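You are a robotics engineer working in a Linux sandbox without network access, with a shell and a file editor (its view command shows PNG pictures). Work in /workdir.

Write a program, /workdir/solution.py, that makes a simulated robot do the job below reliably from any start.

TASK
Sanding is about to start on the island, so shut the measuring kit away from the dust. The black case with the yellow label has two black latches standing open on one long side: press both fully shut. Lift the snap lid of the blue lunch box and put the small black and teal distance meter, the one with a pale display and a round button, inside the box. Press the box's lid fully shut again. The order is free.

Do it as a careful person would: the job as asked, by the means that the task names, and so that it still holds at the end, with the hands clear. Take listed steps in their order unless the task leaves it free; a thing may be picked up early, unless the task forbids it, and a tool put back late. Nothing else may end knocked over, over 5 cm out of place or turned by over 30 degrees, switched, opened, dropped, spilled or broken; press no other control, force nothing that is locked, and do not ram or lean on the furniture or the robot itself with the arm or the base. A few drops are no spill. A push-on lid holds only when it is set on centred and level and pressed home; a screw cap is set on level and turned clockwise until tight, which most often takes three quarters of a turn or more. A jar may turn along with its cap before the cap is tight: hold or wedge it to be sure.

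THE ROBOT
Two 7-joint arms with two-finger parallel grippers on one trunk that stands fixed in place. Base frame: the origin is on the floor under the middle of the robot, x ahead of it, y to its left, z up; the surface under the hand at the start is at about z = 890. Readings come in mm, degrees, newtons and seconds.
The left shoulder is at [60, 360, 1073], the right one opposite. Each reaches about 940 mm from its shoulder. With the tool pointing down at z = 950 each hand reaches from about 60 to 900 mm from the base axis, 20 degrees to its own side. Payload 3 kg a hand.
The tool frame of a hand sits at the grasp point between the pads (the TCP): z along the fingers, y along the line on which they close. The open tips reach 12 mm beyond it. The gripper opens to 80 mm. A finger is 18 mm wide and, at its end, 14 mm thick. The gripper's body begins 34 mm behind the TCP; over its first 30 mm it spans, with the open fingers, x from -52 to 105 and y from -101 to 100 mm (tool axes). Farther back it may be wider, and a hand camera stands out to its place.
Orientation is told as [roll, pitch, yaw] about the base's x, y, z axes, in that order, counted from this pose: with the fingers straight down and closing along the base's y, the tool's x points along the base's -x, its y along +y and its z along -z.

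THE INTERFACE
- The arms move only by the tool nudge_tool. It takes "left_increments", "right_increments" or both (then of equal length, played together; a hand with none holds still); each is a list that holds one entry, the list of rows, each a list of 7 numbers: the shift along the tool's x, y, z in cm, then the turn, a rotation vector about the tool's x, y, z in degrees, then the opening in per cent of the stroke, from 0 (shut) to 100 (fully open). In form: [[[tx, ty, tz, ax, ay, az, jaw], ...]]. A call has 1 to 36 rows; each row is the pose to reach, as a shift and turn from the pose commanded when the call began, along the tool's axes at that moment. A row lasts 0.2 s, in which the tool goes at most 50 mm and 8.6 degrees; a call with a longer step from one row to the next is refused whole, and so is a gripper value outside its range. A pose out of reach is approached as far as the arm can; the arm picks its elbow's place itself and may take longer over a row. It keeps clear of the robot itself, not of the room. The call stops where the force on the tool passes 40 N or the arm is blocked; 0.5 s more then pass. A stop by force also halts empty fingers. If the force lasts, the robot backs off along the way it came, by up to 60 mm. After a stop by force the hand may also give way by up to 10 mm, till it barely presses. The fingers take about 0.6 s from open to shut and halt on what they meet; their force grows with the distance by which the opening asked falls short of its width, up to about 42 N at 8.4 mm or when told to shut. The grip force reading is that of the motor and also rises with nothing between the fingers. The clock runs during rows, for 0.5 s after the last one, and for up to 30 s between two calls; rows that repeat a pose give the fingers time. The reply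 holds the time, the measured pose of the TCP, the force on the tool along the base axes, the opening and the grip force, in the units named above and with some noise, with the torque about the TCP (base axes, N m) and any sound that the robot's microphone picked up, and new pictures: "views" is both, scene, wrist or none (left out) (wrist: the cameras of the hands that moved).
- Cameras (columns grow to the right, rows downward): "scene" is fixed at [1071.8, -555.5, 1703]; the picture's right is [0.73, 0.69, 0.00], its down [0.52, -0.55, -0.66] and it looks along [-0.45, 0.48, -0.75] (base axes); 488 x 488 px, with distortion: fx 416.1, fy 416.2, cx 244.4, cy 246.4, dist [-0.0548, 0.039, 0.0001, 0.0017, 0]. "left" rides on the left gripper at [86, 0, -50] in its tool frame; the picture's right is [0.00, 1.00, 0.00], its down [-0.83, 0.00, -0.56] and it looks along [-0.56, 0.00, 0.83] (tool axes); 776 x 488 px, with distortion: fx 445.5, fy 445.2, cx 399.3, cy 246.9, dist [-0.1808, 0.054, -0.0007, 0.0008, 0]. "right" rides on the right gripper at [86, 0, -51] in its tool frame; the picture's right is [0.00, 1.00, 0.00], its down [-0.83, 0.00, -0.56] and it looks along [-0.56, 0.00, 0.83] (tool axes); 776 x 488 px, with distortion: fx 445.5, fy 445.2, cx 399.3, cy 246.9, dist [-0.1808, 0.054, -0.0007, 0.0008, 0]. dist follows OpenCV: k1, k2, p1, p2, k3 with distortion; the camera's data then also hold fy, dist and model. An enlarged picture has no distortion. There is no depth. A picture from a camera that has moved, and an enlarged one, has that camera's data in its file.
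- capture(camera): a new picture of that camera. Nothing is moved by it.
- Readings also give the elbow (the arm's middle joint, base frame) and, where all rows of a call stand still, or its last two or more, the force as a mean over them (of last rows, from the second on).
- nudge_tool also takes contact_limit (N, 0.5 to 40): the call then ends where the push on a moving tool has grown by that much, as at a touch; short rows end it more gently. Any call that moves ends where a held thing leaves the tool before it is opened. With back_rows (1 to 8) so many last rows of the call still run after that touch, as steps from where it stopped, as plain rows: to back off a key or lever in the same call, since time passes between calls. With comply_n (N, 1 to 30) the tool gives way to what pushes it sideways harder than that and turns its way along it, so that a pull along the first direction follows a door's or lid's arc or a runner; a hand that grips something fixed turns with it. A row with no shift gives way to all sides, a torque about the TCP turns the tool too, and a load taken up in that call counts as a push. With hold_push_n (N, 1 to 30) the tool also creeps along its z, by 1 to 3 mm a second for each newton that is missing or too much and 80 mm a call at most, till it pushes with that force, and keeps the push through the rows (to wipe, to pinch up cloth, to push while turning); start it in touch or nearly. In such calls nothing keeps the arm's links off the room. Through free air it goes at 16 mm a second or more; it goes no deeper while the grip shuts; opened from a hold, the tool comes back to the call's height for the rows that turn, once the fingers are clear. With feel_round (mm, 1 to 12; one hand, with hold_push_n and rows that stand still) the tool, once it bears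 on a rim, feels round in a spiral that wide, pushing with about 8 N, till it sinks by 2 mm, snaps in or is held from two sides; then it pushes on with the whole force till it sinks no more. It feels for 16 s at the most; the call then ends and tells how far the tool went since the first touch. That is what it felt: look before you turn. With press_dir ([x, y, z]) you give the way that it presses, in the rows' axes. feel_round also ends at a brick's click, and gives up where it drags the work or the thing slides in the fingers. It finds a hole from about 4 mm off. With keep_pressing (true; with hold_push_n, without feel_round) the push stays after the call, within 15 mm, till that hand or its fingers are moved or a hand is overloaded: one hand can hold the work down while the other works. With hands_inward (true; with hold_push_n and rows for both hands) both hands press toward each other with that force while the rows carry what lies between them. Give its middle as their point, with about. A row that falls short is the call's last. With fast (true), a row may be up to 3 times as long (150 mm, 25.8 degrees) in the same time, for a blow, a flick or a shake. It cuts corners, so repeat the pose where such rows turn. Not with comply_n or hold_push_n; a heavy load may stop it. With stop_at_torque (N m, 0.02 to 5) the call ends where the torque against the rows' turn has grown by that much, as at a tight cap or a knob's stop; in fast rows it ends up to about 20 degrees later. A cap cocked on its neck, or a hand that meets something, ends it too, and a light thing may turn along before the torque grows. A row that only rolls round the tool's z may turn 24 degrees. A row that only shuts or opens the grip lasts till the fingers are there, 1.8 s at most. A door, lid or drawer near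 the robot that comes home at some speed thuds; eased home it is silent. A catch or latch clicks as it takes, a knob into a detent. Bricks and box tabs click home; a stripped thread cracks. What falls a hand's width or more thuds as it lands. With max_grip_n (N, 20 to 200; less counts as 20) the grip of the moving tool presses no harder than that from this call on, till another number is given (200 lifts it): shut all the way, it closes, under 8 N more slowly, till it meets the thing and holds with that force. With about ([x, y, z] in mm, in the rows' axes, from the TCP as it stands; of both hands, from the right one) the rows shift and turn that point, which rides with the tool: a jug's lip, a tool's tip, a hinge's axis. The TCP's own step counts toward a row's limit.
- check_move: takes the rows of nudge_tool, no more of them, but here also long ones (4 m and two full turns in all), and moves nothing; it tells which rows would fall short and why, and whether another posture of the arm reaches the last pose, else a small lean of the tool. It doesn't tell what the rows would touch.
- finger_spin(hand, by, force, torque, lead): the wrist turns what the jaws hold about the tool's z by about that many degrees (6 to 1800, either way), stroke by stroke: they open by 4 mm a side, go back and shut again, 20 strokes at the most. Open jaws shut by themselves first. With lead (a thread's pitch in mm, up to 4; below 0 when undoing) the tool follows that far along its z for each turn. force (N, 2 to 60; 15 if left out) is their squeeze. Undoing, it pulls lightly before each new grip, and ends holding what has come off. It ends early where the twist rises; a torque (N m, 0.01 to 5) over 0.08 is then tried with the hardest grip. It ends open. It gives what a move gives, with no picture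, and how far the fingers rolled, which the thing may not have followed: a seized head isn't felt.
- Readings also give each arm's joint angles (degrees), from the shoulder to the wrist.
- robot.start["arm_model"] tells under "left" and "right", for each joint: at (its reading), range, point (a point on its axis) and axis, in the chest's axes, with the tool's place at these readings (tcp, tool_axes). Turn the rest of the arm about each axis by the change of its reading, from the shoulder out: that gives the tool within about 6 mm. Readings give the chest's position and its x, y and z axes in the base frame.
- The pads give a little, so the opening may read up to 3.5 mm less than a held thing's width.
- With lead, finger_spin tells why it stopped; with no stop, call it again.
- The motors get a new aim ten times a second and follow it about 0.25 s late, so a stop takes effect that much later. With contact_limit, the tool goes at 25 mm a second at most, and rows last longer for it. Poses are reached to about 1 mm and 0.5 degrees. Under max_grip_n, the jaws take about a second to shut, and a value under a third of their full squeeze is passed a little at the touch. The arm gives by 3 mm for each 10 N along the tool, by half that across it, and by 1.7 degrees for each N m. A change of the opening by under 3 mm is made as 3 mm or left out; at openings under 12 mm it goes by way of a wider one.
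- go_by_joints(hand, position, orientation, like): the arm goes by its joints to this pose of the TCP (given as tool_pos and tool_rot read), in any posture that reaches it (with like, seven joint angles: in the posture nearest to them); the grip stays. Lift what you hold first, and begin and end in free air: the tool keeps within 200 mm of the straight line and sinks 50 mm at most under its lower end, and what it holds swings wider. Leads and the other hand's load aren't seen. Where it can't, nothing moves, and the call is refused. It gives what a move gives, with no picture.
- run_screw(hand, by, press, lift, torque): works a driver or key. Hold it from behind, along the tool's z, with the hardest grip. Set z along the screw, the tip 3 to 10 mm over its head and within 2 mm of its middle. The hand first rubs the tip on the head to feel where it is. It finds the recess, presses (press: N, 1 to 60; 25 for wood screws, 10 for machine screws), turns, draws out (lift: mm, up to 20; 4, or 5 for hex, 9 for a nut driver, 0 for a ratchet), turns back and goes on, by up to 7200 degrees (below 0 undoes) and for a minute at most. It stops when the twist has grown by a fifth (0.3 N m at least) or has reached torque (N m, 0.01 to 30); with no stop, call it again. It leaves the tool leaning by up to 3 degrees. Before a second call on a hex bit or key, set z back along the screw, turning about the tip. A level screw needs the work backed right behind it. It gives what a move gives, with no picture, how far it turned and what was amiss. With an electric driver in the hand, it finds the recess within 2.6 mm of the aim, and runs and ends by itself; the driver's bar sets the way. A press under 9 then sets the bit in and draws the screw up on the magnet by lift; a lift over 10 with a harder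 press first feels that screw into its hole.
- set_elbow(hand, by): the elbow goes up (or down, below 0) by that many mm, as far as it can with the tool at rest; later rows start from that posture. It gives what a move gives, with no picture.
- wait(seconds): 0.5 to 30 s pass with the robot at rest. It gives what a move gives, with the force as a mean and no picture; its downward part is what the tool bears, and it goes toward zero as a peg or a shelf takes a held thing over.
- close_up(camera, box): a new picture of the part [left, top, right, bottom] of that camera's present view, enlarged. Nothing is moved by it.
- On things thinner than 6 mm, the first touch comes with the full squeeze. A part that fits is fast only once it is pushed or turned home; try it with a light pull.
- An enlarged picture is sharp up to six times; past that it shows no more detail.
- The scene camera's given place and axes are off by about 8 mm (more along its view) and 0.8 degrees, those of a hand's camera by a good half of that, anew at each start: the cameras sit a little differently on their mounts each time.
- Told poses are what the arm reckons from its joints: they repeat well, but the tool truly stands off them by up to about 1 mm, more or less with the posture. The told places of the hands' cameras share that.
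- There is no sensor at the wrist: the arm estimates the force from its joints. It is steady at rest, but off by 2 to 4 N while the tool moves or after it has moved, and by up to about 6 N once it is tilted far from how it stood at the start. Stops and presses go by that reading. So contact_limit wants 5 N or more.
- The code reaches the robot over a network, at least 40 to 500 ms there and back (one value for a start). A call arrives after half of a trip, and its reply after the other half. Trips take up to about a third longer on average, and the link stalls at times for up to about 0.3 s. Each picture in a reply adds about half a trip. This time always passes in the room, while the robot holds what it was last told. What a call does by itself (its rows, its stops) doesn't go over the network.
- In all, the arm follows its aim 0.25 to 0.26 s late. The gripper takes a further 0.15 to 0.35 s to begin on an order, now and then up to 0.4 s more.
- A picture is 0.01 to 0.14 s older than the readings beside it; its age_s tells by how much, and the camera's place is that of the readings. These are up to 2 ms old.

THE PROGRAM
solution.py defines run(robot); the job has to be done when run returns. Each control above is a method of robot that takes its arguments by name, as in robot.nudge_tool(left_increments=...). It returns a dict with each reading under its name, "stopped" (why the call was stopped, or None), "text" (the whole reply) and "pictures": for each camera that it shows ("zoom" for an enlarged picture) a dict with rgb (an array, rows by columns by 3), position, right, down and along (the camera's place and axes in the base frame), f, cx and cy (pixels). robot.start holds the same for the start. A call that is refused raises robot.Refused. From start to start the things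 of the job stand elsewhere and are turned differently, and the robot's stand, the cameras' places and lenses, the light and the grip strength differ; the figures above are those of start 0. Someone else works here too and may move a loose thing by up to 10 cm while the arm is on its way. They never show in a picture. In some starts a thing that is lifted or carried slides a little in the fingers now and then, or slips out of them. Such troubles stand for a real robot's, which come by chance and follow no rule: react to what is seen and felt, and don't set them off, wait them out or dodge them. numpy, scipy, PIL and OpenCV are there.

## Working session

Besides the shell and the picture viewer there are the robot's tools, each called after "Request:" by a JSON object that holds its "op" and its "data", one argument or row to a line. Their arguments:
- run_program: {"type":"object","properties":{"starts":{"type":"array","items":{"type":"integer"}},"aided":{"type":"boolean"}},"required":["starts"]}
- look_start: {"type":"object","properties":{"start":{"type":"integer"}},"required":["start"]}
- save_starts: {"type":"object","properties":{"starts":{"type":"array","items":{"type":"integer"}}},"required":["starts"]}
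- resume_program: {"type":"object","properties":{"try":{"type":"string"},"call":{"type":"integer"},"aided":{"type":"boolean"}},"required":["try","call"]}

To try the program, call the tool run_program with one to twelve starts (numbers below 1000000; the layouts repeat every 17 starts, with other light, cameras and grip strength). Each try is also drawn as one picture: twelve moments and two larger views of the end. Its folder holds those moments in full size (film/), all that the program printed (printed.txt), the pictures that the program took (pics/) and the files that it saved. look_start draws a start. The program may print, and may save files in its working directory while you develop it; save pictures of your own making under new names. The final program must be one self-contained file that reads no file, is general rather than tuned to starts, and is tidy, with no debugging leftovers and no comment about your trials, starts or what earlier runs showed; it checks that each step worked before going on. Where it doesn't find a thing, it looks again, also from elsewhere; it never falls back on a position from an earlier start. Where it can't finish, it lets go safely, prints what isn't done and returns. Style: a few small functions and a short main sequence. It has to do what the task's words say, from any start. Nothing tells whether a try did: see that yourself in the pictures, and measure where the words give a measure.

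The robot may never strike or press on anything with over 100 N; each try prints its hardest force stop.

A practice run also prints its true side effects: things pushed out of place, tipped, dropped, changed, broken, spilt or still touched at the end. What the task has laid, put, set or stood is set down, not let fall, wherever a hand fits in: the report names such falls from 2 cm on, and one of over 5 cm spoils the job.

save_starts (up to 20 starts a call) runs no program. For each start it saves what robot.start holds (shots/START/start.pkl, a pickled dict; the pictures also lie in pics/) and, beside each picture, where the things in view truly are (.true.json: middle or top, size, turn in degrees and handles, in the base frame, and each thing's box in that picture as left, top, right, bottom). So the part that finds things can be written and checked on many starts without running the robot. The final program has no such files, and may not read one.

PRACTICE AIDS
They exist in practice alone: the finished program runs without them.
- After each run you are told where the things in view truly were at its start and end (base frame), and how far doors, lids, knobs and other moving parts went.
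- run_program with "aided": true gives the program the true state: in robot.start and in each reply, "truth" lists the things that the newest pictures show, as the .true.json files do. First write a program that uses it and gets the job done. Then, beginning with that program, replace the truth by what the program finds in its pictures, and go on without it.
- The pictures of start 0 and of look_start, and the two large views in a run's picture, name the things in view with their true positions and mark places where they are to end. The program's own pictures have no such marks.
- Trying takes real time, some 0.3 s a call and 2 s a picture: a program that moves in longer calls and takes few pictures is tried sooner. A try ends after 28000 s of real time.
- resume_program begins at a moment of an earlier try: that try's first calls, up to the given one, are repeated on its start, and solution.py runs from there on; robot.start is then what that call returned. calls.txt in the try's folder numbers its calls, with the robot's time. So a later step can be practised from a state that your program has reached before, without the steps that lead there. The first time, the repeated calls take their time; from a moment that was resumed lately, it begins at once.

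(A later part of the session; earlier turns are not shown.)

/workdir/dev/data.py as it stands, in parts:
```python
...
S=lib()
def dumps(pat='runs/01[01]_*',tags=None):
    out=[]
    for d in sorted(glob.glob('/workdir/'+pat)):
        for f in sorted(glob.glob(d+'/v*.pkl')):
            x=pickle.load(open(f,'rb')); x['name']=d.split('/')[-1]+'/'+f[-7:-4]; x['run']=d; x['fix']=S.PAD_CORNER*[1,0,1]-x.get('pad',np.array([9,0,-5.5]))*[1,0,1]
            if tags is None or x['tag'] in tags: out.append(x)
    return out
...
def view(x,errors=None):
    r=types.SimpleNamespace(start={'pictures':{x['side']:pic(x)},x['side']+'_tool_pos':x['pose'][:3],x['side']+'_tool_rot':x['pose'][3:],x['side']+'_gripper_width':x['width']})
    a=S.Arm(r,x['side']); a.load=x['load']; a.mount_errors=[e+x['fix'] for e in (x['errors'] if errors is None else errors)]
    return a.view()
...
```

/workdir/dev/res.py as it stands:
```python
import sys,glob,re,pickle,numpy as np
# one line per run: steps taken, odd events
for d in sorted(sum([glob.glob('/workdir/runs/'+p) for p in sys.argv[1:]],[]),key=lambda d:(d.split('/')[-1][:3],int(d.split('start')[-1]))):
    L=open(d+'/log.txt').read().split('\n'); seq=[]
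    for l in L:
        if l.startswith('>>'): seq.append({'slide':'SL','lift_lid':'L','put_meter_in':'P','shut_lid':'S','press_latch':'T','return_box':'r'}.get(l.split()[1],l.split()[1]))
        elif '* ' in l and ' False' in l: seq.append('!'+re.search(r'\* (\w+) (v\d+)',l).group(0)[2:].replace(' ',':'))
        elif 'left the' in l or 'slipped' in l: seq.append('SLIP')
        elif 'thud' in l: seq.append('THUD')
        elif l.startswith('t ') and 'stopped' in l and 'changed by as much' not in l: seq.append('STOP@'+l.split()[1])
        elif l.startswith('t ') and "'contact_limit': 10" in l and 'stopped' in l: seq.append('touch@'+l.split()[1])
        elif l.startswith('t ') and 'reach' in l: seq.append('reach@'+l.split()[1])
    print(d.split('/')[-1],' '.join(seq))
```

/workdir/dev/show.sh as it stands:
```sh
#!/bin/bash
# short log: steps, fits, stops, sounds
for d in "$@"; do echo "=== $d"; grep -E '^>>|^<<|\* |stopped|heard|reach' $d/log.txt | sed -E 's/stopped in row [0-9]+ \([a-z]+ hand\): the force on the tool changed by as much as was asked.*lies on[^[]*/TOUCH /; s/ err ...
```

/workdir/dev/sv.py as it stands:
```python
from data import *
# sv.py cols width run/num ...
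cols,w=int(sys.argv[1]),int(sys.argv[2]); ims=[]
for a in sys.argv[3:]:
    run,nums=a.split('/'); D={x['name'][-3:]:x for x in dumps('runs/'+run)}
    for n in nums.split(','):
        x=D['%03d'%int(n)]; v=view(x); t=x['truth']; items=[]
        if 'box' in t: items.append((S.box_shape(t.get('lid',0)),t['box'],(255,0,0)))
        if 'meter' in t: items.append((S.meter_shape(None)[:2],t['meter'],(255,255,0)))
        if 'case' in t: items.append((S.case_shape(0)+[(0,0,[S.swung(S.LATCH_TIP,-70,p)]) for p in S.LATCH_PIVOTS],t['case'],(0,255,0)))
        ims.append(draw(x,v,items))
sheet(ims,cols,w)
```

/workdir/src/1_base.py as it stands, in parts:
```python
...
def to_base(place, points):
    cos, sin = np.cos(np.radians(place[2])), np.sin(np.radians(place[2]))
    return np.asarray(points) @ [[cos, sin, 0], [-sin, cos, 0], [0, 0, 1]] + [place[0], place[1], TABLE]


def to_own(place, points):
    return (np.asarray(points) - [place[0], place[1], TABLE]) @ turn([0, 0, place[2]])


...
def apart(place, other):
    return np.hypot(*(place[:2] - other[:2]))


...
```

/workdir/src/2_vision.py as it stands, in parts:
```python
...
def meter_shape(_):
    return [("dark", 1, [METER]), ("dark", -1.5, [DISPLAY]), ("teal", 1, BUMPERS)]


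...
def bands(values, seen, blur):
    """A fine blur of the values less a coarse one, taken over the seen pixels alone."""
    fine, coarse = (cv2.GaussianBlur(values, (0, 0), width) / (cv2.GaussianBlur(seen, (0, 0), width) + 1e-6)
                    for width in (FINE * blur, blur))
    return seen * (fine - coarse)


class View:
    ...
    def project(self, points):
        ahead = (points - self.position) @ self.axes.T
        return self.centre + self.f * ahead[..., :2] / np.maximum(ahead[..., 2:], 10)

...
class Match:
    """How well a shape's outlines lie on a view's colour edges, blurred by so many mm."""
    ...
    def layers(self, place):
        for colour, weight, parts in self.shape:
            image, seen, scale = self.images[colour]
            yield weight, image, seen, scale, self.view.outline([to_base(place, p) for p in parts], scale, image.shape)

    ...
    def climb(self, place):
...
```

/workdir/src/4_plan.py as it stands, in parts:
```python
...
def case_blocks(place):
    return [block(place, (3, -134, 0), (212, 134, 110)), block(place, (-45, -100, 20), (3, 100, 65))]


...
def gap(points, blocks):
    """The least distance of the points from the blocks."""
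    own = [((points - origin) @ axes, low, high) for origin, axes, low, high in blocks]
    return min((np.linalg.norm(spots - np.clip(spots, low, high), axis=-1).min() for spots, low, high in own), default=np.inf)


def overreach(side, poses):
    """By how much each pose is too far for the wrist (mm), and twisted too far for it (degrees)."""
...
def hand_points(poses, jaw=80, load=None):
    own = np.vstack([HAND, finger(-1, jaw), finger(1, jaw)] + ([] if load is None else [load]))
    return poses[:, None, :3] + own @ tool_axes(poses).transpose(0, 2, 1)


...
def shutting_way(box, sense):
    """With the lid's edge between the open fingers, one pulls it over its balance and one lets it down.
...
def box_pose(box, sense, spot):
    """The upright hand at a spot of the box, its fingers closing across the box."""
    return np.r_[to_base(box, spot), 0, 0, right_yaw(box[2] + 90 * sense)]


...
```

Request:
{"op": "run_program", "data": {
  "starts": [2,3,5,6,7,9,10,11],
  "aided": true
}}

```text
start 2: the program ran to its end; ended at 209 s after 83 calls; force stops 0; side effects: none; picture: runs/021_start2/film.png
truly, at the start (base frame, mm): laser case left latch middle [673.0, 171.0, 942.0], turned to 70.0 degrees (shut 0.0, open 70.0); laser case right latch middle [673.0, 9.0, 942.0], turned to 70.0 degrees (shut 0.0, open 70.0); lunch box lid middle [624.0, -409.0, 957.0], turned to -0.0 degrees (shut 0.0, open 105.0); distance meter middle [604.0, -104.0, 906.0], turned 82.0 degrees; lunch box middle [624.0, -412.0, 911.0], turned 174.0 degrees; laser case lid middle [800.0, 90.0, 986.0], turned to -0.0 degrees (shut 0.0, open 105.0); laser case middle [786.0, 90.0, 922.0], turned -90.0 degrees; distance meter measure button middle [608.0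, -74.0, 926.0], slid to -0.0 (shut 0.0, open 4.0); third gable blank hole mark middle [902.0, 367.0, 907.0], slid to 0.0 (shut 0.0, open 9.0); gable blank middle [860.0, 430.0, 899.0], turned -88.0 degrees
truly, at the end (base frame, mm): laser case left latch middle [693.0, 171.0, 956.0], turned to 0.0 degrees (shut 0.0, open 70.0); laser case right latch middle [693.0, 9.0, 956.0], turned to 0.1 degrees (shut 0.0, open 70.0); lunch box lid middle [625.0, -411.0, 957.0], turned to -0.0 degrees (shut 0.0, open 105.0); lunch box middle [625.0, -414.0, 911.0], turned 174.0 degrees
truly, parts that move: laser case left latch turns from 0 (shut) to 70 (open) degrees: 70 at the start, 0 to 70 on the way, 0 at the end; laser case right latch turns from 0 (shut) to 70 (open) degrees: 70 at the start, 0.1 to 70 on the way, 0.1 at the end; lunch box lid turns from 0 (shut) to 105 (open) degrees: -0 at the start, -0 to 105 on the way, -0 at the end; laser case lid turns from 0 (shut) to 105 (open) degrees: -0 at the start, -0 to -0 on the way, -0 at the end; distance meter measure button slides from 0 (shut) to 4 (open) mm: -0 at the start, -0 to -0 on the way, -0 at the end; third gable blank hole mark slides from 0 (shut) to 9 (open) mm: 0 at the start, 0 to 0 on the way, 0 at the end; first island cupboard left door turns from 0 (shut) to 88 (open) degrees: 0 at the start, 0 to 0 on the way, 0 at the end; second gable blank hole mark slides from 0 (shut) to 9 (open) mm: 0 at the start, 0 to 0 on the way, 0 at the end

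start 3: the program ran to its end; ended at 274 s after 108 calls; force stops 0; side effects: none; picture: runs/021_start3/film.png
truly, at the start (base frame, mm): laser case left latch middle [673.0, 221.0, 942.0], turned to 70.0 degrees (shut 0.0, open 70.0); laser case right latch middle [673.0, 59.0, 942.0], turned to 70.0 degrees (shut 0.0, open 70.0); lunch box lid middle [776.0, -341.0, 957.0], turned to -0.0 degrees (shut 0.0, open 105.0); distance meter middle [592.0, -226.0, 906.0], turned 165.0 degrees; lunch box middle [779.0, -341.0, 911.0], turned -97.0 degrees; laser case lid middle [800.0, 140.0, 986.0], turned to -0.0 degrees (shut 0.0, open 105.0); distance meter measure button middle [563.0, -218.0, 926.0], slid to -0.0 (shut 0.0, open 4.0); laser case middle [786.0, 140.0, 922.0], turned -90.0 degrees
truly, at the end (base frame, mm): laser case left latch middle [693.0, 221.0, 956.0], turned to 0.0 degrees (shut 0.0, open 70.0); laser case right latch middle [693.0, 59.0, 956.0], turned to 0.1 degrees (shut 0.0, open 70.0); lunch box lid middle [777.0, -342.0, 957.0], turned to -0.0 degrees (shut 0.0, open 105.0); lunch box middle [780.0, -342.0, 911.0], turned -97.0 degrees
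truly, parts that move: laser case left latch turns from 0 (shut) to 70 (open) degrees: 70 at the start, 0 to 70 on the way, 0 at the end; laser case right latch turns from 0 (shut) to 70 (open) degrees: 70 at the start, 0.1 to 70 on the way, 0.1 at the end; lunch box lid turns from 0 (shut) to 105 (open) degrees: -0 at the start, -0 to 105 on the way, -0 at the end; laser case lid turns from 0 (shut) to 105 (open) degrees: -0 at the start, -0 to -0 on the way, -0 at the end; distance meter measure button slides from 0 (shut) to 4 (open) mm: -0 at the start, -0 to -0 on the way, -0 at the end; third gable blank hole mark slides from 0 (shut) to 9 (open) mm: 0 at the start, 0 to 0 on the way, 0 at the end; first island cupboard left door turns from 0 (shut) to 88 (open) degrees: 0 at the start, 0 to 0 on the way, 0 at the end; yellow tape measure hook slides from 0 (shut) to 75 (open) mm: -0 at the start, -0 to -0 on the way, -0 at the end

start 5: the program ran to its end; ended at 462 s after 214 calls; force stops 0; side effects: none; picture: runs/021_start5/film.png
truly, at the start (base frame, mm): laser case left latch middle [673.0, 271.0, 942.0], turned to 70.0 degrees (shut 0.0, open 70.0); laser case right latch middle [673.0, 109.0, 942.0], turned to 70.0 degrees (shut 0.0, open 70.0); lunch box lid middle [793.0, -187.0, 957.0], turned to -0.0 degrees (shut 0.0, open 105.0); distance meter middle [613.0, -215.0, 906.0], turned 18.0 degrees; lunch box middle [796.0, -188.0, 911.0], turned -108.0 degrees; distance meter measure button middle [641.0, -206.0, 926.0], slid to -0.0 (shut 0.0, open 4.0); laser case lid middle [800.0, 190.0, 986.0], turned to -0.0 degrees (shut 0.0, open 105.0)
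truly, at the end (base frame, mm): laser case left latch middle [693.0, 271.0, 956.0], turned to 0.0 degrees (shut 0.0, open 70.0); laser case right latch middle [693.0, 109.0, 956.0], turned to 0.1 degrees (shut 0.0, open 70.0); lunch box lid middle [900.0, -224.0, 1000.0], turned to 105.0 degrees (shut 0.0, open 105.0); distance meter middle [627.0, -283.0, 906.0], turned 23.0 degrees; lunch box middle [795.0, -188.0, 911.0], turned -109.0 degrees; distance meter measure button middle [655.0, -271.0, 926.0], slid to -0.0 (shut 0.0, open 4.0)
truly, parts that move: laser case left latch turns from 0 (shut) to 70 (open) degrees: 70 at the start, 0 to 70 on the way, 0 at the end; laser case right latch turns from 0 (shut) to 70 (open) degrees: 70 at the start, 0.1 to 70 on the way, 0.1 at the end; lunch box lid turns from 0 (shut) to 105 (open) degrees: -0 at the start, -0 to 105 on the way, 105 at the end; distance meter measure button slides from 0 (shut) to 4 (open) mm: -0 at the start, -0 to -0 on the way, -0 at the end; laser case lid turns from 0 (shut) to 105 (open) degrees: -0 at the start, -0 to -0 on the way, -0 at the end; third gable blank hole mark slides from 0 (shut) to 9 (open) mm: 0 at the start, 0 to 0 on the way, 0 at the end; first island cupboard left door turns from 0 (shut) to 88 (open) degrees: 0 at the start, 0 to 0 on the way, 0 at the end; second gable blank hole mark slides from 0 (shut) to 9 (open) mm: 0 at the start, 0 to 0 on the way, 0 at the end
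Not done (pack box): the distance meter is not in the lunch box

start 6: the program ran to its end; ended at 328 s after 123 calls; force stops 0; side effects: none; picture: runs/021_start6/film.png
truly, at the start (base frame, mm): laser case left latch middle [723.0, 221.0, 942.0], turned to 70.0 degrees (shut 0.0, open 70.0); laser case right latch middle [723.0, 59.0, 942.0], turned to 70.0 degrees (shut 0.0, open 70.0); lunch box lid middle [735.0, -260.0, 957.0], turned to -0.0 degrees (shut 0.0, open 105.0); distance meter middle [625.0, -26.0, 906.0], turned -32.0 degrees; lunch box middle [737.0, -258.0, 911.0], turned -34.0 degrees
truly, at the end (base frame, mm): laser case left latch middle [743.0, 221.0, 956.0], turned to 0.0 degrees (shut 0.0, open 70.0); laser case right latch middle [743.0, 59.0, 956.0], turned to 0.1 degrees (shut 0.0, open 70.0); lunch box lid middle [737.0, -257.0, 957.0], turned to -0.0 degrees (shut 0.0, open 105.0); lunch box middle [739.0, -255.0, 911.0], turned -33.0 degrees
truly, parts that move: laser case left latch turns from 0 (shut) to 70 (open) degrees: 70 at the start, 0 to 70 on the way, 0 at the end; laser case right latch turns from 0 (shut) to 70 (open) degrees: 70 at the start, 0.1 to 70 on the way, 0.1 at the end; lunch box lid turns from 0 (shut) to 105 (open) degrees: -0 at the start, -0 to 105 on the way, -0 at the end; laser case lid turns from 0 (shut) to 105 (open) degrees: -0 at the start, -0 to -0 on the way, -0 at the end; distance meter measure button slides from 0 (shut) to 4 (open) mm: -0 at the start, -0 to -0 on the way, -0 at the end; third gable blank hole mark slides from 0 (shut) to 9 (open) mm: 0 at the start, 0 to 0 on the way, 0 at the end; first island cupboard left door turns from 0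 (shut) to 88 (open) degrees: 0 at the start, 0 to 0 on the way, 0 at the end; second gable blank hole mark slides from 0 (shut) to 9 (open) mm: 0 at the start, 0 to 0 on the way, 0 at the end

start 7: the program ran to its end; ended at 208 s after 90 calls; force stops 0; side effects: none; picture: runs/021_start7/film.png
truly, at the start (base frame, mm): laser case left latch middle [673.0, 221.0, 942.0], turned to 70.0 degrees (shut 0.0, open 70.0); laser case right latch middle [673.0, 59.0, 942.0], turned to 70.0 degrees (shut 0.0, open 70.0); lunch box lid middle [763.0, -289.0, 957.0], turned to -0.0 degrees (shut 0.0, open 105.0); distance meter middle [562.0, -178.0, 906.0], turned 60.0 degrees; lunch box middle [765.0, -287.0, 911.0], turned -37.0 degrees; distance meter measure button middle [577.0, -152.0, 926.0], slid to -0.0 (shut 0.0, open 4.0); laser case lid middle [800.0, 140.0, 986.0], turned to -0.0 degrees (shut 0.0, open 105.0)
truly, at the end (base frame, mm): laser case left latch middle [693.0, 221.0, 956.0], turned to 0.0 degrees (shut 0.0, open 70.0); laser case right latch middle [693.0, 59.0, 956.0], turned to 0.1 degrees (shut 0.0, open 70.0); lunch box lid middle [766.0, -287.0, 957.0], turned to -0.0 degrees (shut 0.0, open 105.0); lunch box middle [768.0, -285.0, 911.0], turned -37.0 degrees
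truly, parts that move: laser case left latch turns from 0 (shut) to 70 (open) degrees: 70 at the start, 0 to 70 on the way, 0 at the end; laser case right latch turns from 0 (shut) to 70 (open) degrees: 70 at the start, 0.1 to 70 on the way, 0.1 at the end; lunch box lid turns from 0 (shut) to 105 (open) degrees: -0 at the start, -0 to 105 on the way, -0 at the end; distance meter measure button slides from 0 (shut) to 4 (open) mm: -0 at the start, -0 to -0 on the way, -0 at the end; laser case lid turns from 0 (shut) to 105 (open) degrees: -0 at the start, -0 to -0 on the way, -0 at the end; third gable blank hole mark slides from 0 (shut) to 9 (open) mm: 0 at the start, 0 to 0 on the way, 0 at the end; yellow tape measure hook slides from 0 (shut) to 75 (open) mm: -0 at the start, -0 to -0 on the way, -0 at the end; first island cupboard left door turns from 0 (shut) to 88 (open) degrees: 0 at the start, 0 to 0 on the way, 0 at the end

start 9: the program ran to its end; ended at 238 s after 85 calls; force stops 0; side effects: none; picture: runs/021_start9/film.png
truly, at the start (base frame, mm): laser case left latch middle [673.0, 221.0, 942.0], turned to 70.0 degrees (shut 0.0, open 70.0); laser case right latch middle [673.0, 59.0, 942.0], turned to 70.0 degrees (shut 0.0, open 70.0); lunch box lid middle [785.0, -268.0, 957.0], turned to -0.0 degrees (shut 0.0, open 105.0); distance meter middle [547.0, 106.0, 906.0], turned -13.0 degrees; lunch box middle [788.0, -267.0, 911.0], turned -80.0 degrees; distance meter measure button middle [576.0, 99.0, 926.0], slid to -0.0 (shut 0.0, open 4.0); laser case lid middle [800.0, 140.0, 986.0], turned to -0.0 degrees (shut 0.0, open 105.0); laser case middle [786.0, 140.0, 922.0], turned -90.0 degrees
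truly, at the end (base frame, mm): laser case left latch middle [693.0, 221.0, 956.0], turned to 0.0 degrees (shut 0.0, open 70.0); laser case right latch middle [693.0, 59.0, 956.0], turned to 0.1 degrees (shut 0.0, open 70.0); lunch box lid middle [788.0, -267.0, 957.0], turned to -0.0 degrees (shut 0.0, open 105.0); distance meter middle [783.0, -270.0, 910.0], turned 99.0 degrees; lunch box middle [790.0, -267.0, 911.0], turned -80.0 degrees
truly, parts that move: laser case left latch turns from 0 (shut) to 70 (open) degrees: 70 at the start, 0 to 70 on the way, 0 at the end; laser case right latch turns from 0 (shut) to 70 (open) degrees: 70 at the start, 0.1 to 70 on the way, 0.1 at the end; lunch box lid turns from 0 (shut) to 105 (open) degrees: -0 at the start, -0 to 105 on the way, -0 at the end; distance meter measure button slides from 0 (shut) to 4 (open) mm: -0 at the start, -0 to -0 on the way, -0 at the end; laser case lid turns from 0 (shut) to 105 (open) degrees: -0 at the start, -0 to -0 on the way, -0 at the end; third gable blank hole mark slides from 0 (shut) to 9 (open) mm: 0 at the start, 0 to 0 on the way, 0 at the end; yellow tape measure hook slides from 0 (shut) to 75 (open) mm: -0 at the start, -0 to -0 on the way, -0 at the end; second gable blank hole mark slides from 0 (shut) to 9 (open) mm: 0 at the start, 0 to 0 on the way, 0 at the end

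start 10: the program ran to its end; ended at 298 s after 118 calls; force stops 0; side effects: none; picture: runs/021_start10/film.png
truly, at the start (base frame, mm): laser case left latch middle [723.0, 171.0, 942.0], turned to 70.0 degrees (shut 0.0, open 70.0); laser case right latch middle [723.0, 9.0, 942.0], turned to 70.0 degrees (shut 0.0, open 70.0); lunch box lid middle [790.0, -341.0, 957.0], turned to -0.0 degrees (shut 0.0, open 105.0); distance meter middle [638.0, -96.0, 906.0], turned -160.0 degrees; lunch box middle [792.0, -340.0, 911.0], turned -65.0 degrees; laser case lid middle [850.0, 90.0, 986.0], turned to -0.0 degrees (shut 0.0, open 105.0); distance meter measure button middle [610.0, -106.0, 926.0], slid to -0.0 (shut 0.0, open 4.0); laser case middle [836.0, 90.0, 922.0], turned -90.0 degrees
truly, at the end (base frame, mm): laser case left latch middle [743.0, 171.0, 956.0], turned to 0.0 degrees (shut 0.0, open 70.0); laser case right latch middle [743.0, 9.0, 956.0], turned to 0.1 degrees (shut 0.0, open 70.0); lunch box lid middle [831.0, -398.0, 957.0], turned to -0.0 degrees (shut 0.0, open 105.0); lunch box middle [833.0, -397.0, 911.0], turned -63.0 degrees
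truly, parts that move: laser case left latch turns from 0 (shut) to 70 (open) degrees: 70 at the start, 0 to 70 on the way, 0 at the end; laser case right latch turns from 0 (shut) to 70 (open) degrees: 70 at the start, 0.1 to 70 on the way, 0.1 at the end; lunch box lid turns from 0 (shut) to 105 (open) degrees: -0 at the start, -0 to 105 on the way, -0 at the end; laser case lid turns from 0 (shut) to 105 (open) degrees: -0 at the start, -0 to -0 on the way, -0 at the end; distance meter measure button slides from 0 (shut) to 4 (open) mm: -0 at the start, -0 to -0 on the way, -0 at the end; third gable blank hole mark slides from 0 (shut) to 9 (open) mm: 0 at the start, 0 to 0 on the way, 0 at the end; yellow tape measure hook slides from 0 (shut) to 75 (open) mm: -0 at the start, -0 to -0 on the way, -0 at the end; first island cupboard left door turns from 0 (shut) to 88 (open) degrees: 0 at the start, 0 to 0 on the way, 0 at the end

start 11: the program ran to its end; ended at 148 s after 63 calls; force stops 0; side effects: none; picture: runs/021_start11/film.png
truly, at the start (base frame, mm): laser case left latch middle [673.0, 221.0, 942.0], turned to 70.0 degrees (shut 0.0, open 70.0); laser case right latch middle [673.0, 59.0, 942.0], turned to 70.0 degrees (shut 0.0, open 70.0); lunch box lid middle [769.0, -118.0, 957.0], turned to -0.0 degrees (shut 0.0, open 105.0); distance meter middle [730.0, -282.0, 906.0], turned -167.0 degrees; lunch box middle [772.0, -118.0, 911.0], turned -93.0 degrees; distance meter measure button middle [701.0, -289.0, 926.0], slid to -0.0 (shut 0.0, open 4.0); laser case lid middle [800.0, 140.0, 986.0], turned to -0.0 degrees (shut 0.0, open 105.0)
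truly, at the end (base frame, mm): laser case left latch middle [693.0, 221.0, 956.0], turned to 0.1 degrees (shut 0.0, open 70.0); laser case right latch middle [693.0, 59.0, 956.0], turned to 0.1 degrees (shut 0.0, open 70.0); lunch box lid middle [892.0, -127.0, 1000.0], turned to 105.0 degrees (shut 0.0, open 105.0); distance meter middle [697.0, -282.0, 906.0], turned -167.0 degrees; lunch box middle [781.0, -119.0, 911.0], turned -94.0 degrees; distance meter measure button middle [668.0, -289.0, 926.0], slid to -0.0 (shut 0.0, open 4.0)
truly, parts that move: laser case left latch turns from 0 (shut) to 70 (open) degrees: 70 at the start, 0.1 to 70 on the way, 0.1 at the end; laser case right latch turns from 0 (shut) to 70 (open) degrees: 70 at the start, 0.1 to 70 on the way, 0.1 at the end; lunch box lid turns from 0 (shut) to 105 (open) degrees: -0 at the start, -0 to 105 on the way, 105 at the end; distance meter measure button slides from 0 (shut) to 4 (open) mm: -0 at the start, -0 to -0 on the way, -0 at the end; laser case lid turns from 0 (shut) to 105 (open) degrees: -0 at the start, -0 to -0 on the way, -0 at the end; third gable blank hole mark slides from 0 (shut) to 9 (open) mm: 0 at the start, 0 to 0 on the way, 0 at the end; yellow tape measure hook slides from 0 (shut) to 75 (open) mm: -0 at the start, -0 to -0 on the way, -0 at the end; second gable blank hole mark slides from 0 (shut) to 9 (open) mm: 0 at the start, 0 to 0 on the way, 0 at the end
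Not done (pack box): the hand cannot get at the lunch box's lid
```

```bash
cd /workdir && python dev/res.py '021_*'; W=150 dev/show.sh runs/021_start5 | grep -v case | head -34;  W=150 dev/show.sh runs/021_start11 | grep -v "case\|latch"; grep -h "stays" runs/021*/log.txt | cut -c1-90
```

```text
021_start2 L P S r T T
021_start3 L P !confirm:v11 P SLIP P S r T T
021_start5 SL !confirm:v6 SL !confirm:v9 SL L P !stays:v22 P !stays:v27 P !stays:v32 P !confirm:v36 P !stays:v42 P !stays:v47 P !stays:v52 P !stays:v57 T T
021_start6 L P !stays:v12 P !stays:v17 P !spot:v24 S r T T
021_start7 L P !spot:v14 !spot:v16 S r T T
021_start9 !spot:v2 L P S r T T
021_start10 L !stays:v7 SL L P S r SL T T
021_start11 SL L S T T
=== runs/021_start5
   * spot v2 box True [788.4, -191.0, 162.3] 0 ERR [-6.3, -5.2, -179.7] [(25.3, 0.62, 0), (19.7, 0.39, 105)]
   * spot v2 meter True [608.4, -215.9, 17.8] None ERR [-4.7, 0.6, -0.2] [(27.0, 0.48, None), (27.0, 0.48, None)]
   * spot v4 box True [794.9, -191.6, -18.1] 0 ERR [0.1, -3.8, -0.2] [(32.3, 0.82, 0), (32.2, 0.82, 0), (18.3, 0.36, 105), (18.2, 0.36, 105)]
   * spot v5 meter True [610.0, -216.0, 17.4] None ERR [-3.2, -0.1, -0.6] [(5.8, 0.4, None), (5.7, 0.4, None), (5.7, 0.4, None)]
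>> slide ['meter', [-15.0, 0.0, 0.0]]
   * confirm v6 meter False [610.0, -216.0, 17.4] None ERR [-3.2, -0.1, -0.6] [(2.3, 0.21, None)]
<< close_in False
   * spot v7 box True [794.7, -192.1, -18.1] 0 ERR [0.0, -4.3, -0.2] [(32.2, 0.81, 0), (32.2, 0.81, 0), (18.1, 0.34, 105), (18.0, 0.35, 105)]
   * spot v8 meter True [609.9, -217.1, 16.8] None ERR [-3.6, -1.0, -1.2] [(5.7, 0.4, None), (5.7, 0.4, None), (5.7, 0.4, None)]
>> slide ['meter', [-15.0, 0.0, 0.0]]
   * confirm v9 meter False [609.9, -217.1, 16.8] None ERR [-3.6, -1.0, -1.2] [(2.3, 0.2, None)]
<< close_in False
   * spot v10 box True [795.1, -191.6, -18.4] 0 ERR [0.3, -3.8, -0.4] [(32.5, 0.82, 0), (32.4, 0.82, 0), (17.8, 0.34, 105), (17.8, 0.34, 105)]
   * spot v11 meter True [609.5, -217.1, 17.4] None ERR [-4.0, -0.9, -0.6] [(5.8, 0.4, None), (5.8, 0.41, None)]
>> slide ['meter', [-15.0, 0.0, 0.0]]
   * confirm v12 meter True [612.2, -215.7, 17.4] None ERR [-1.0, -0.4, -0.6] [(1.3, 0.26, None)]
   * confirm v13 meter True [612.2, -217.5, 15.7] None ERR [-1.5, -2.2, -2.2] [(0.9, 0.32, None)]
t 59.7 r n 11 aim [597.9, -221.7, 926.7, 0.0, -25.0, 14.6] F [-0.6, 1.0, 1.3] w 0.0 29.9 {'contact_limit': 6} stopped in row 9 (right hand): the force
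   * spot v14 box True [795.2, -190.9, -18.5] 0 ERR [0.2, -3.0, -0.4] [(32.0, 0.81, 0), (31.9, 0.81, 0), (18.0, 0.34, 105), (18.0, 0.34, 105)]
   * spot v15 meter True [592.2, -216.9, 17.8] None ERR [-3.3, -0.9, -0.2] [(6.5, 0.45, None), (6.4, 0.45, None)]
>> lift_lid []
   * confirm v16 box True [792.6, -187.8, -18.8] 0 ERR [-3.3, -0.9, -0.8] [(6.7, 0.74, 0)]
   * stays v17 box True ERR [-3.3, -0.9, -0.8] 0.6
   * spot v18 box True [793.5, -191.6, -18.2] 105 ERR [-0.3, -3.9, 0.8] [(38.3, 0.74, 105), (38.2, 0.74, 105), (16.6, 0.42, 0), (16.6, 0.43, 0)]
   * spot v19 meter True [591.3, -216.9, 18.0] None ERR [-4.1, -0.6, 0.0] [(6.7, 0.46, None), (6.7, 0.46, None)]
>> put_meter_in []
   * confirm v20 meter True [593.6, -216.5, 17.8] None ERR [-1.8, -1.0, -0.2] [(2.5, 0.43, None)]
   * confirm v21 meter True [594.3, -216.1, 18.0] None ERR [-1.0, -0.8, 0.0] [(1.4, 0.44, None)]
   * stays v22 box False ERR [-0.3, -3.9, 0.8] 0.2
t 135.9 r n 8 aim [594.3, -216.1, 908.0, 0.0, 0.0, 18.0] F [-1.3, 0.1, 1.3] w 54.7 40.8 {'contact_limit': 6} stopped in row 8 (right hand): the force 
   * spot v23 box True [793.4, -191.4, 341.8] 105 ERR [-0.4, -3.7, 0.9] [(38.3, 0.75, 105), (38.3, 0.74, 105), (16.6, 0.43, 0), (16.6, 0.42, 0)]
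   * spot v24 meter True [591.8, -216.9, 17.8] None ERR [-4.6, -0.5, -0.2] [(6.7, 0.46, None), (6.7, 0.46, None)]
>> put_meter_in []
=== runs/021_start11
   * spot v2 box True [774.5, -118.6, 177.0] 0 ERR [2.5, -0.5, -180.0] [(35.0, 0.84, 0), (20.3, 0.38, 105)]
   * spot v2 meter True [732.3, -285.1, 193.0] None ERR [-1.6, 3.5, 0.0] [(24.8, 0.43, None)]
   * spot v4 box True [774.4, -115.1, 356.8] 0 ERR [2.2, 3.0, -0.1] [(36.4, 0.88, 0), (36.3, 0.87, 0), (16.2, 0.32, 105), (16.0, 0.31, 105)]
   * spot v5 meter True [730.5, -283.1, 193.4] None ERR [-0.2, 1.2, 0.4] [(5.5, 0.38, None), (5.5, 0.38, None)]
>> slide ['meter', [-30.0, 0.0, 0.0]]
   * confirm v6 meter True [731.4, -281.8, 193.5] None ERR [-1.4, 0.1, 0.5] [(1.7, 0.4, None)]
   * confirm v7 meter True [730.9, -279.9, 192.2] None ERR [-1.4, -1.9, -0.8] [(0.7, 0.43, None)]
t 34.6 r n 11 aim [749.8, -273.3, 926.7, 0.0, -25.0, 66.5] F [-0.8, 2.0, -0.2] w 0.0 19.4 {'contact_limit': 6} stopped in row 8 (right hand): the forc
   * spot v8 box True [774.9, -116.2, -3.3] 0 ERR [2.8, 2.0, -0.3] [(36.7, 0.88, 0), (36.5, 0.87, 0), (16.4, 0.32, 105), (16.3, 0.32, 105)]
   * spot v9 meter True [697.0, -282.8, 193.1] None ERR [0.2, 0.8, 0.1] [(5.6, 0.39, None), (5.6, 0.39, None)]
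>> lift_lid []
   * confirm v10 box True [772.2, -118.6, -3.4] 0 ERR [0.3, -0.5, -0.4] [(7.1, 0.72, 0)]
   * stays v11 box True ERR [0.3, -0.5, -0.4] 0.6
   * spot v12 box True [785.0, -115.8, 356.5] 105 ERR [3.8, 3.5, 0.5] [(34.4, 0.69, 105), (34.4, 0.69, 105), (18.8, 0.41, 0), (17.5, 0.43, 0)]
   * spot v13 meter True [698.0, -282.5, 193.1] None ERR [-0.9, 0.7, 0.1] [(5.2, 0.37, None), (5.2, 0.37, None)]
>> shut_lid []
t 111.9 l n 1 aim [670.6, 217.7, 971.9, 0.0, -30.0, 0.8] F [-0.5, 1.5, -2.0] w 0.0 19.0   ['heard: click']
t 136.8 l n 3 aim [670.7, 57.1, 971.9, 0.0, -30.0, -0.1] F [-0.3, 0.0, -2.2] w 0.0 18.0   ['heard: click']
   * stays v7 lunch box False ERR [-5.1, 64.0, -0.3] 0.3
   * stays v16 lunch box True ERR [-0.7, -3.0, 1.0] 0.7
   * stays v21 lunch box True ERR [-2.7, -0.9, -0.8] 0.3
   * stays v11 lunch box True ERR [0.3, -0.5, -0.4] 0.6
   * stays v7 lunch box True ERR [1.2, 0.9, -0.1] 0.7
   * stays v12 lunch box True ERR [-0.9, 0.4, 0.0] 0.4
   * stays v7 lunch box True ERR [-0.1, -0.7, -0.1] 0.7
   * stays v22 lunch box True ERR [0.7, 2.9, -0.3] 0.4
   * stays v17 lunch box True ERR [-3.3, -0.9, -0.8] 0.6
   * stays v22 lunch box False ERR [-0.3, -3.9, 0.8] 0.2
   * stays v27 lunch box False ERR [-0.4, -3.7, 0.9] 0.3
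   * stays v32 lunch box False ERR [-0.6, -3.6, 1.0] 0.2
   * stays v42 lunch box False ERR [-0.4, -3.6, 1.1] 0.2
   * stays v47 lunch box False ERR [-0.2, -3.6, 1.1] 0.3
   * stays v52 lunch box False ERR [-0.1, -3.6, 1.0] 0.3
   * stays v57 lunch box False ERR [-0.5, -3.6, 0.7] 0.3
   * stays v7 lunch box True ERR [0.3, 0.8, 0.2] 0.7
   * stays v12 lunch box False ERR [3.1, -0.8, -0.3] 0.3
   * stays v17 lunch box False ERR [2.8, -0.6, -0.2] 0.3
   * stays v22 lunch box True ERR [2.7, -0.6, -0.2] 0.3
   * stays v7 lunch box True ERR [-0.5, -1.0, -0.3] 0.7
   * stays v12 lunch box True ERR [-0.2, -0.4, -0.1] 0.3
   * stays v8 lunch box True ERR [-2.0, 0.2, -0.6] 0.7
   * stays v13 lunch box True ERR [-2.1, -1.1, 0.2] 0.4
```

```bash
cd /workdir && grep -n -B9 -A9 "left the" runs/021_start3/log.txt | cut -c1-250; grep "view" runs/021_start3/log.txt | sed -n 12,24p | grep -v "^t" | cut -c1-170; cd dev; python sv.py 3 520 021_start5/6,12,22 021_start6/12,24 021_start7/14
```

```text
69-t 94.3 r n 1 aim [630.3, -141.2, 1013.8, 0.3, 0.0, -8.1] err [0.1, 0.0, 0.3] F [-0.6, 2.9, -0.1] w 79.8 0.0 J7 33.6 {'views': 'wrist'}  
70-   view 15 put_meter_in/close_in {'box': [781.0, -342.0, -7.0], 'lid': 105.0, 'meter': [630.0, -142.0, 170.0], 'meter_z': 906.0, 'meter_tilt': 0, 'case': [693.0, 140.0, 0.0], 'latch1': 70.0, 'latch-1': 70.0}
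71-   * confirm v15 distance meter True [629.0, -142.1, 170.7] None ERR [1.0, 0.3, 0.7] [(2.4, 0.41, None)]
72-t 97.8 r n 2 aim [629.0, -142.1, 952.0, 0.0, 0.0, -9.3] err [-0.2, -0.1, -0.5] F [1.2, 3.1, -3.1] w 79.8 0.1 J7 36.2 {'contact_limit': 10}  
73-t 98.7 r n 1 aim [628.8, -142.2, 951.5, 0.2, 0.2, -9.1] err [0.2, 0.0, 0.5] F [1.2, 3.2, -3.1] w 79.8 0.1 J7 36.1 {'views': 'wrist'}  
74-   view 16 put_meter_in/close_in {'box': [781.0, -342.0, -7.0], 'lid': 105.0, 'meter': [630.0, -142.0, 170.0], 'meter_z': 906.0, 'meter_tilt': 0, 'case': [693.0, 140.0, 0.0], 'latch1': 70.0, 'latch-1': 70.0}
75-   * confirm v16 distance meter True [629.6, -141.7, 170.6] None ERR [0.5, -0.2, 0.6] [(1.4, 0.44, None)]
76-t 101.2 r n 2 aim [629.6, -141.7, 914.0, 0.0, 0.0, -9.4] err [0.2, -0.2, -0.1] F [1.2, 3.3, -0.9] w 79.8 0.1 J7 39.2 {'contact_limit': 10}  
77-t 103.2 r n 1 aim [629.8, -141.9, 913.9, -0.1, -0.2, -9.6] err [0.0, -0.1, 0.2] F [0.9, 2.8, 0.3] w 54.9 25.4 J7 39.2   
78:t 105.4 r n 17 aim [756.9, -335.8, 974.0, 0.0, 0.0, 82.6] err [-92.1, 139.6, 0.3] F [0.5, 4.1, 0.3] w 0.0 13.6 J7 6.2  stopped in row 7 (right hand): the held thing left the tool; the commanded pose is now the measured one ['stopped in row 7 (righ
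79-t 106.9 r n 1 aim [664.8, -196.2, 974.3, 0.0, 0.0, 16.1] err [-0.1, -0.1, -0.3] F [0.7, 4.7, 0.0] w 79.4 0.1 J7 6.3   
80-t 111.0 r n 17 aim [702.5, -413.5, 1135.0, 0.0, 0.0, 82.6] err [0.7, 0.2, -0.2] F [1.0, 2.9, -1.7] w 79.4 0.1 J7 -83.3   
81-t 112.0 r n 1 aim [703.2, -413.3, 1134.8, -0.1, 0.0, 82.7] err [-0.1, -0.1, 0.1] F [0.9, 2.9, -1.7] w 79.4 0.0 J7 -83.2 {'views': 'wrist'}  
82-   view 17 /find {'box': [781.0, -342.0, -7.0], 'lid': 105.0, 'meter': [647.0, -168.0, -175.0], 'meter_z': 906.0, 'meter_tilt': 0, 'case': [693.0, 140.0, 0.0], 'latch1': 70.0, 'latch-1': 70.0}
83-   * spot v17 lunch box True [782.0, -339.2, 352.7] 105 ERR [0.7, 2.9, -0.3] [(40.0, 0.74, 105), (39.9, 0.74, 105), (17.9, 0.4, 0), (17.3, 0.42, 0)]
84-t 117.3 r n 12 aim [607.2, -150.3, 1135.0, 0.0, 0.0, 21.0] err [-0.1, 0.1, 1.1] F [1.9, 2.0, -0.5] w 79.4 0.0 J7 1.6   
85-t 118.2 r n 1 aim [607.1, -150.2, 1136.1, 0.2, -0.1, 21.0] err [0.1, -0.2, 0.0] F [1.8, 2.0, -0.4] w 79.4 0.0 J7 1.5 {'views': 'wrist'}  
86-   view 18 /find {'box': [781.0, -342.0, -7.0], 'lid': 105.0, 'meter': [647.0, -168.0, -175.0], 'meter_z': 906.0, 'meter_tilt': 0, 'case': [693.0, 140.0, 0.0], 'latch1': 70.0, 'latch-1': 70.0}
87-   * spot v18 distance meter True [647.3, -167.6, 185.0] None ERR [-0.4, -0.3, -0.0] [(6.2, 0.44, None), (6.2, 0.44, None)]
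   view 7 lift_lid {'box': [779.0, -341.0, -7.0], 'lid': -0.0, 'meter': [592.0, -226.0, 165.0], 'meter_z': 906.0, 'meter_tilt': 0, 'case': [693.0, 140.0, 0.0], 'latch1': 
   view 8 /find {'box': [781.0, -342.0, -7.0], 'lid': 105.0, 'meter': [592.0, -226.0, 165.0], 'meter_z': 906.0, 'meter_tilt': 0, 'case': [693.0, 140.0, 0.0], 'latch1': 70
   view 9 /find {'box': [781.0, -342.0, -7.0], 'lid': 105.0, 'meter': [592.0, -226.0, 165.0], 'meter_z': 906.0, 'meter_tilt': 0, 'case': [693.0, 140.0, 0.0], 'latch1': 70
   view 10 put_meter_in/close_in {'box': [781.0, -342.0, -7.0], 'lid': 105.0, 'meter': [592.0, -226.0, 165.0], 'meter_z': 906.0, 'meter_tilt': 0, 'case': [693.0, 140.0, 0
   view 11 put_meter_in/close_in {'box': [781.0, -342.0, -7.0], 'lid': 105.0, 'meter': [630.0, -142.0, 170.0], 'meter_z': 906.0, 'meter_tilt': 0, 'case': [693.0, 140.0, 0
   view 12 /find {'box': [781.0, -342.0, -7.0], 'lid': 105.0, 'meter': [630.0, -142.0, 170.0], 'meter_z': 906.0, 'meter_tilt': 0, 'case': [693.0, 140.0, 0.0], 'latch1': 7
   view 13 /find {'box': [781.0, -342.0, -7.0], 'lid': 105.0, 'meter': [630.0, -142.0, 170.0], 'meter_z': 906.0, 'meter_tilt': 0, 'case': [693.0, 140.0, 0.0], 'latch1': 7
```

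View /workdir/dev/m.png

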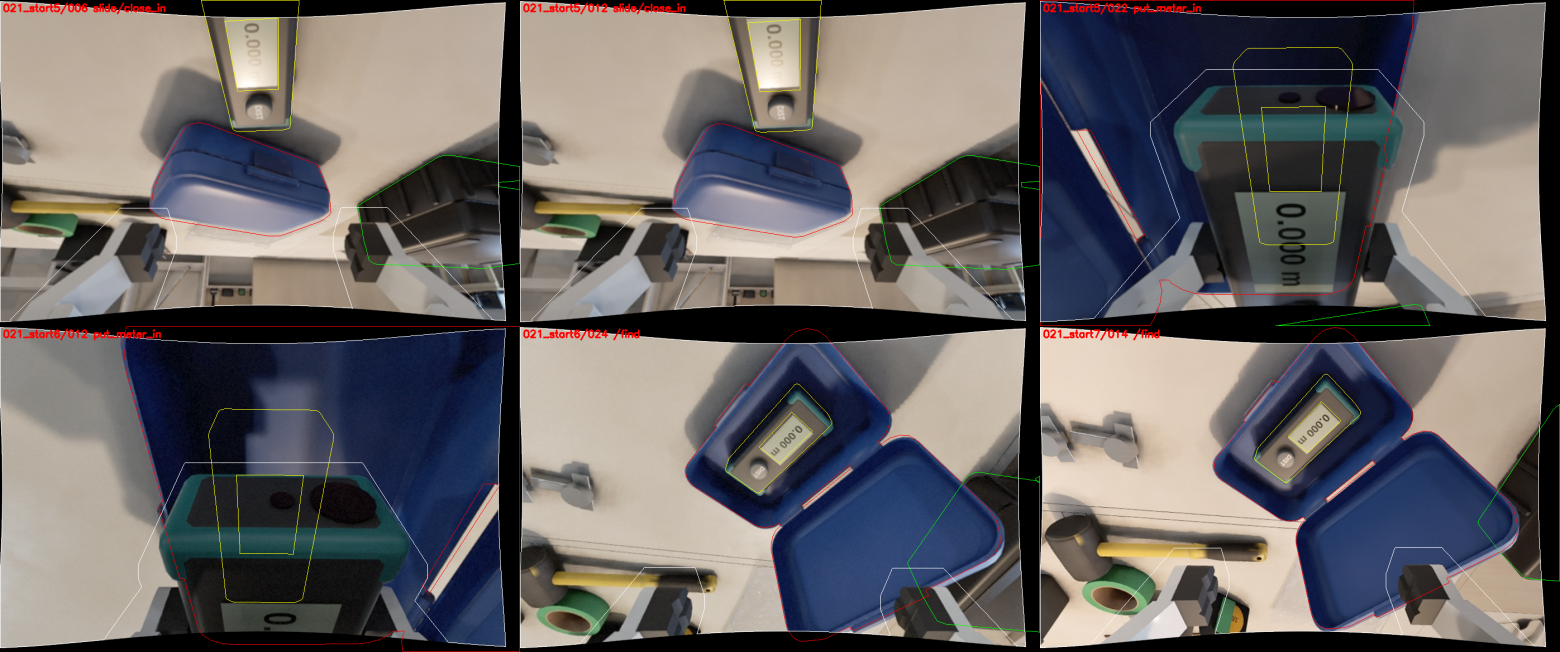

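```bash
cd /workdir/dev && cat > d1.py <<'E'
from data import *
import itertools
D=dumps('runs/02[01]_*')
for run,g in itertools.groupby(D,key=lambda x:x['run']):
    g=list(g)
    for a,b in zip(g,g[1:]):
        if a['tag'].startswith('lift_lid') and b['tag']=='/find' and 'box' in a['truth']:
            print(a['name'],np.round(S.to_own(a['truth']['box'],[*b['truth']['box'][:2],0])[:2],1),b['truth']['box'][2]-a['truth']['box'][2],b['truth']['lid'])
box=np.array([785.0, -115.8, 356.5]); case=S.case_blocks(np.array([693.,140,0]))
for s in(1,-1):
    for name,P in(('fill',[S.box_pose(box,s,[-6,y,24]) for y in(-15,15)]),('shut',S.shutting_way(box,s))):
        P=np.array(P); f,t=S.overreach('right',P); print(s,name,np.round(f.max(),1),f.argmax(),np.round(t.max()),round(S.gap(S.hand_points(P),case),1),np.round(f[:20]))
E
python d1.py
```

```text
020_start1/007 [ 8.2 -0.6] 2.0 -0.0
020_start1/011 [ 6.4 -2.1] 0.0 105.0
020_start4/011 [ 4.9 -1.3] -2.0 105.0
020_start8/007 [ 6.3 -0.4] 0.0 105.0
021_start10/007 [0. 0.] 0.0 -0.0
021_start10/016 [ 5.4 -2.6] 1.0 105.0
021_start11/011 [ 9.  -0.5] -1.0 105.0
021_start2/007 [6.  0.6] 0.0 105.0
021_start3/007 [ 2.1 -0.7] 0.0 105.0
021_start5/017 [-1.  -0.3] -1.0 105.0
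021_start6/007 [ 5.  -0.3] 1.0 105.0
021_start7/007 [ 3.4 -1.2] 0.0 105.0
021_start9/008 [4.1 0.3] 0.0 105.0
1 fill -31.0 1 -134.0 52.5 [-42. -31.]
1 shut 3.9 9 -135.0 65.7 [ -15.   -2.  -21.  -19.  -16.  -13.   -9.   -5.   -1.    4.    1.  -16.
  -33.  -49.  -66.  -82.  -97. -112. -109. -123.]
-1 fill -31.0 1 0.0 0.6 [-42. -31.]
-1 shut 3.9 9 6.0 19.6 [ -15.   -2.  -21.  -19.  -16.  -13.   -9.   -5.   -1.    4.    1.  -16.
  -33.  -49.  -66.  -82.  -97. -112. -109. -123.]
```

```bash
cd /workdir/dev && cat > d2.py <<'E'
from data import *
from multiprocessing import Pool
def shares(v,shape,place,blur=4):
    m=S.Match(v,shape,place,blur); place=m.climb(place); out=[]
    for weight,image,seen,scale,mask in m.layers(place):
        perfect=(mask*S.bands(seen*mask,seen,m.blur*scale)).sum(); out.append(np.sign(weight)*(image*mask).sum()/(perfect+10))
    return out,place
def job(x):
    t=x['truth']
    if 'meter' not in t or 'box' not in t or x['load'] is not None or t['meter_tilt']>3 or x['side']!='right': return
    v=view(x); c=v.project(S.to_base(t['meter'],[0,0,16]))
    if not(180<c[0]<750 and 100<c[1]<450) or (t['meter_z']>908 and t.get('lid',0)<90): return
    r=[]; dark=v.maps['dark'].copy()
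    for k in (0,0.7,1.2):
        v.maps['dark']=dark-k*v.maps['blue']
        s,p=shares(v,S.meter_shape(None),t['meter']); r.append(s+[S.apart(p,t['meter'])])
    return t['meter_z']>908,np.array(r)
if __name__=='__main__':
    R=[r for r in Pool(2).map(job,dumps('runs/02[01]_*')) if r]
    for inside in(False,True):
        A=np.array([r[1] for r in R if r[0]==inside]); print('inside',inside,len(A))
        for k in range(3): print(k,'min',A[:,k].min(0).round(2),'median',np.median(A[:,k],0).round(2),'max',A[:,k].max(0).round(2),'q min',A[:,k,:3].mean(1).min().round(2))
E
OMP_NUM_THREADS=1 python d2.py
```

```text
inside False 117
0 min [-0.13  0.2   0.02  0.  ] median [0.45 0.64 0.21 2.  ] max [0.77 0.97 0.42 9.06] q min 0.21
1 min [-0.19  0.2   0.02  0.  ] median [0.45 0.64 0.21 2.  ] max [0.77 0.97 0.42 9.06] q min 0.19
2 min [-0.21  0.2   0.02  0.  ] median [0.45 0.64 0.21 2.01] max [0.77 0.97 0.42 9.06] q min 0.19
inside True 28
0 min [-0.29  0.26  0.01  0.5 ] median [0.03 0.64 0.15 3.03] max [0.17 1.04 0.25 8.01] q min 0.11
1 min [-0.03  0.25  0.03  0.5 ] median [0.31 0.64 0.18 2.81] max [0.6  0.96 0.3  7.42] q min 0.17
2 min [0.08 0.3  0.04 0.  ] median [0.47 0.66 0.19 2.66] max [ 0.81  0.94  0.31 10.21] q min 0.21
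```

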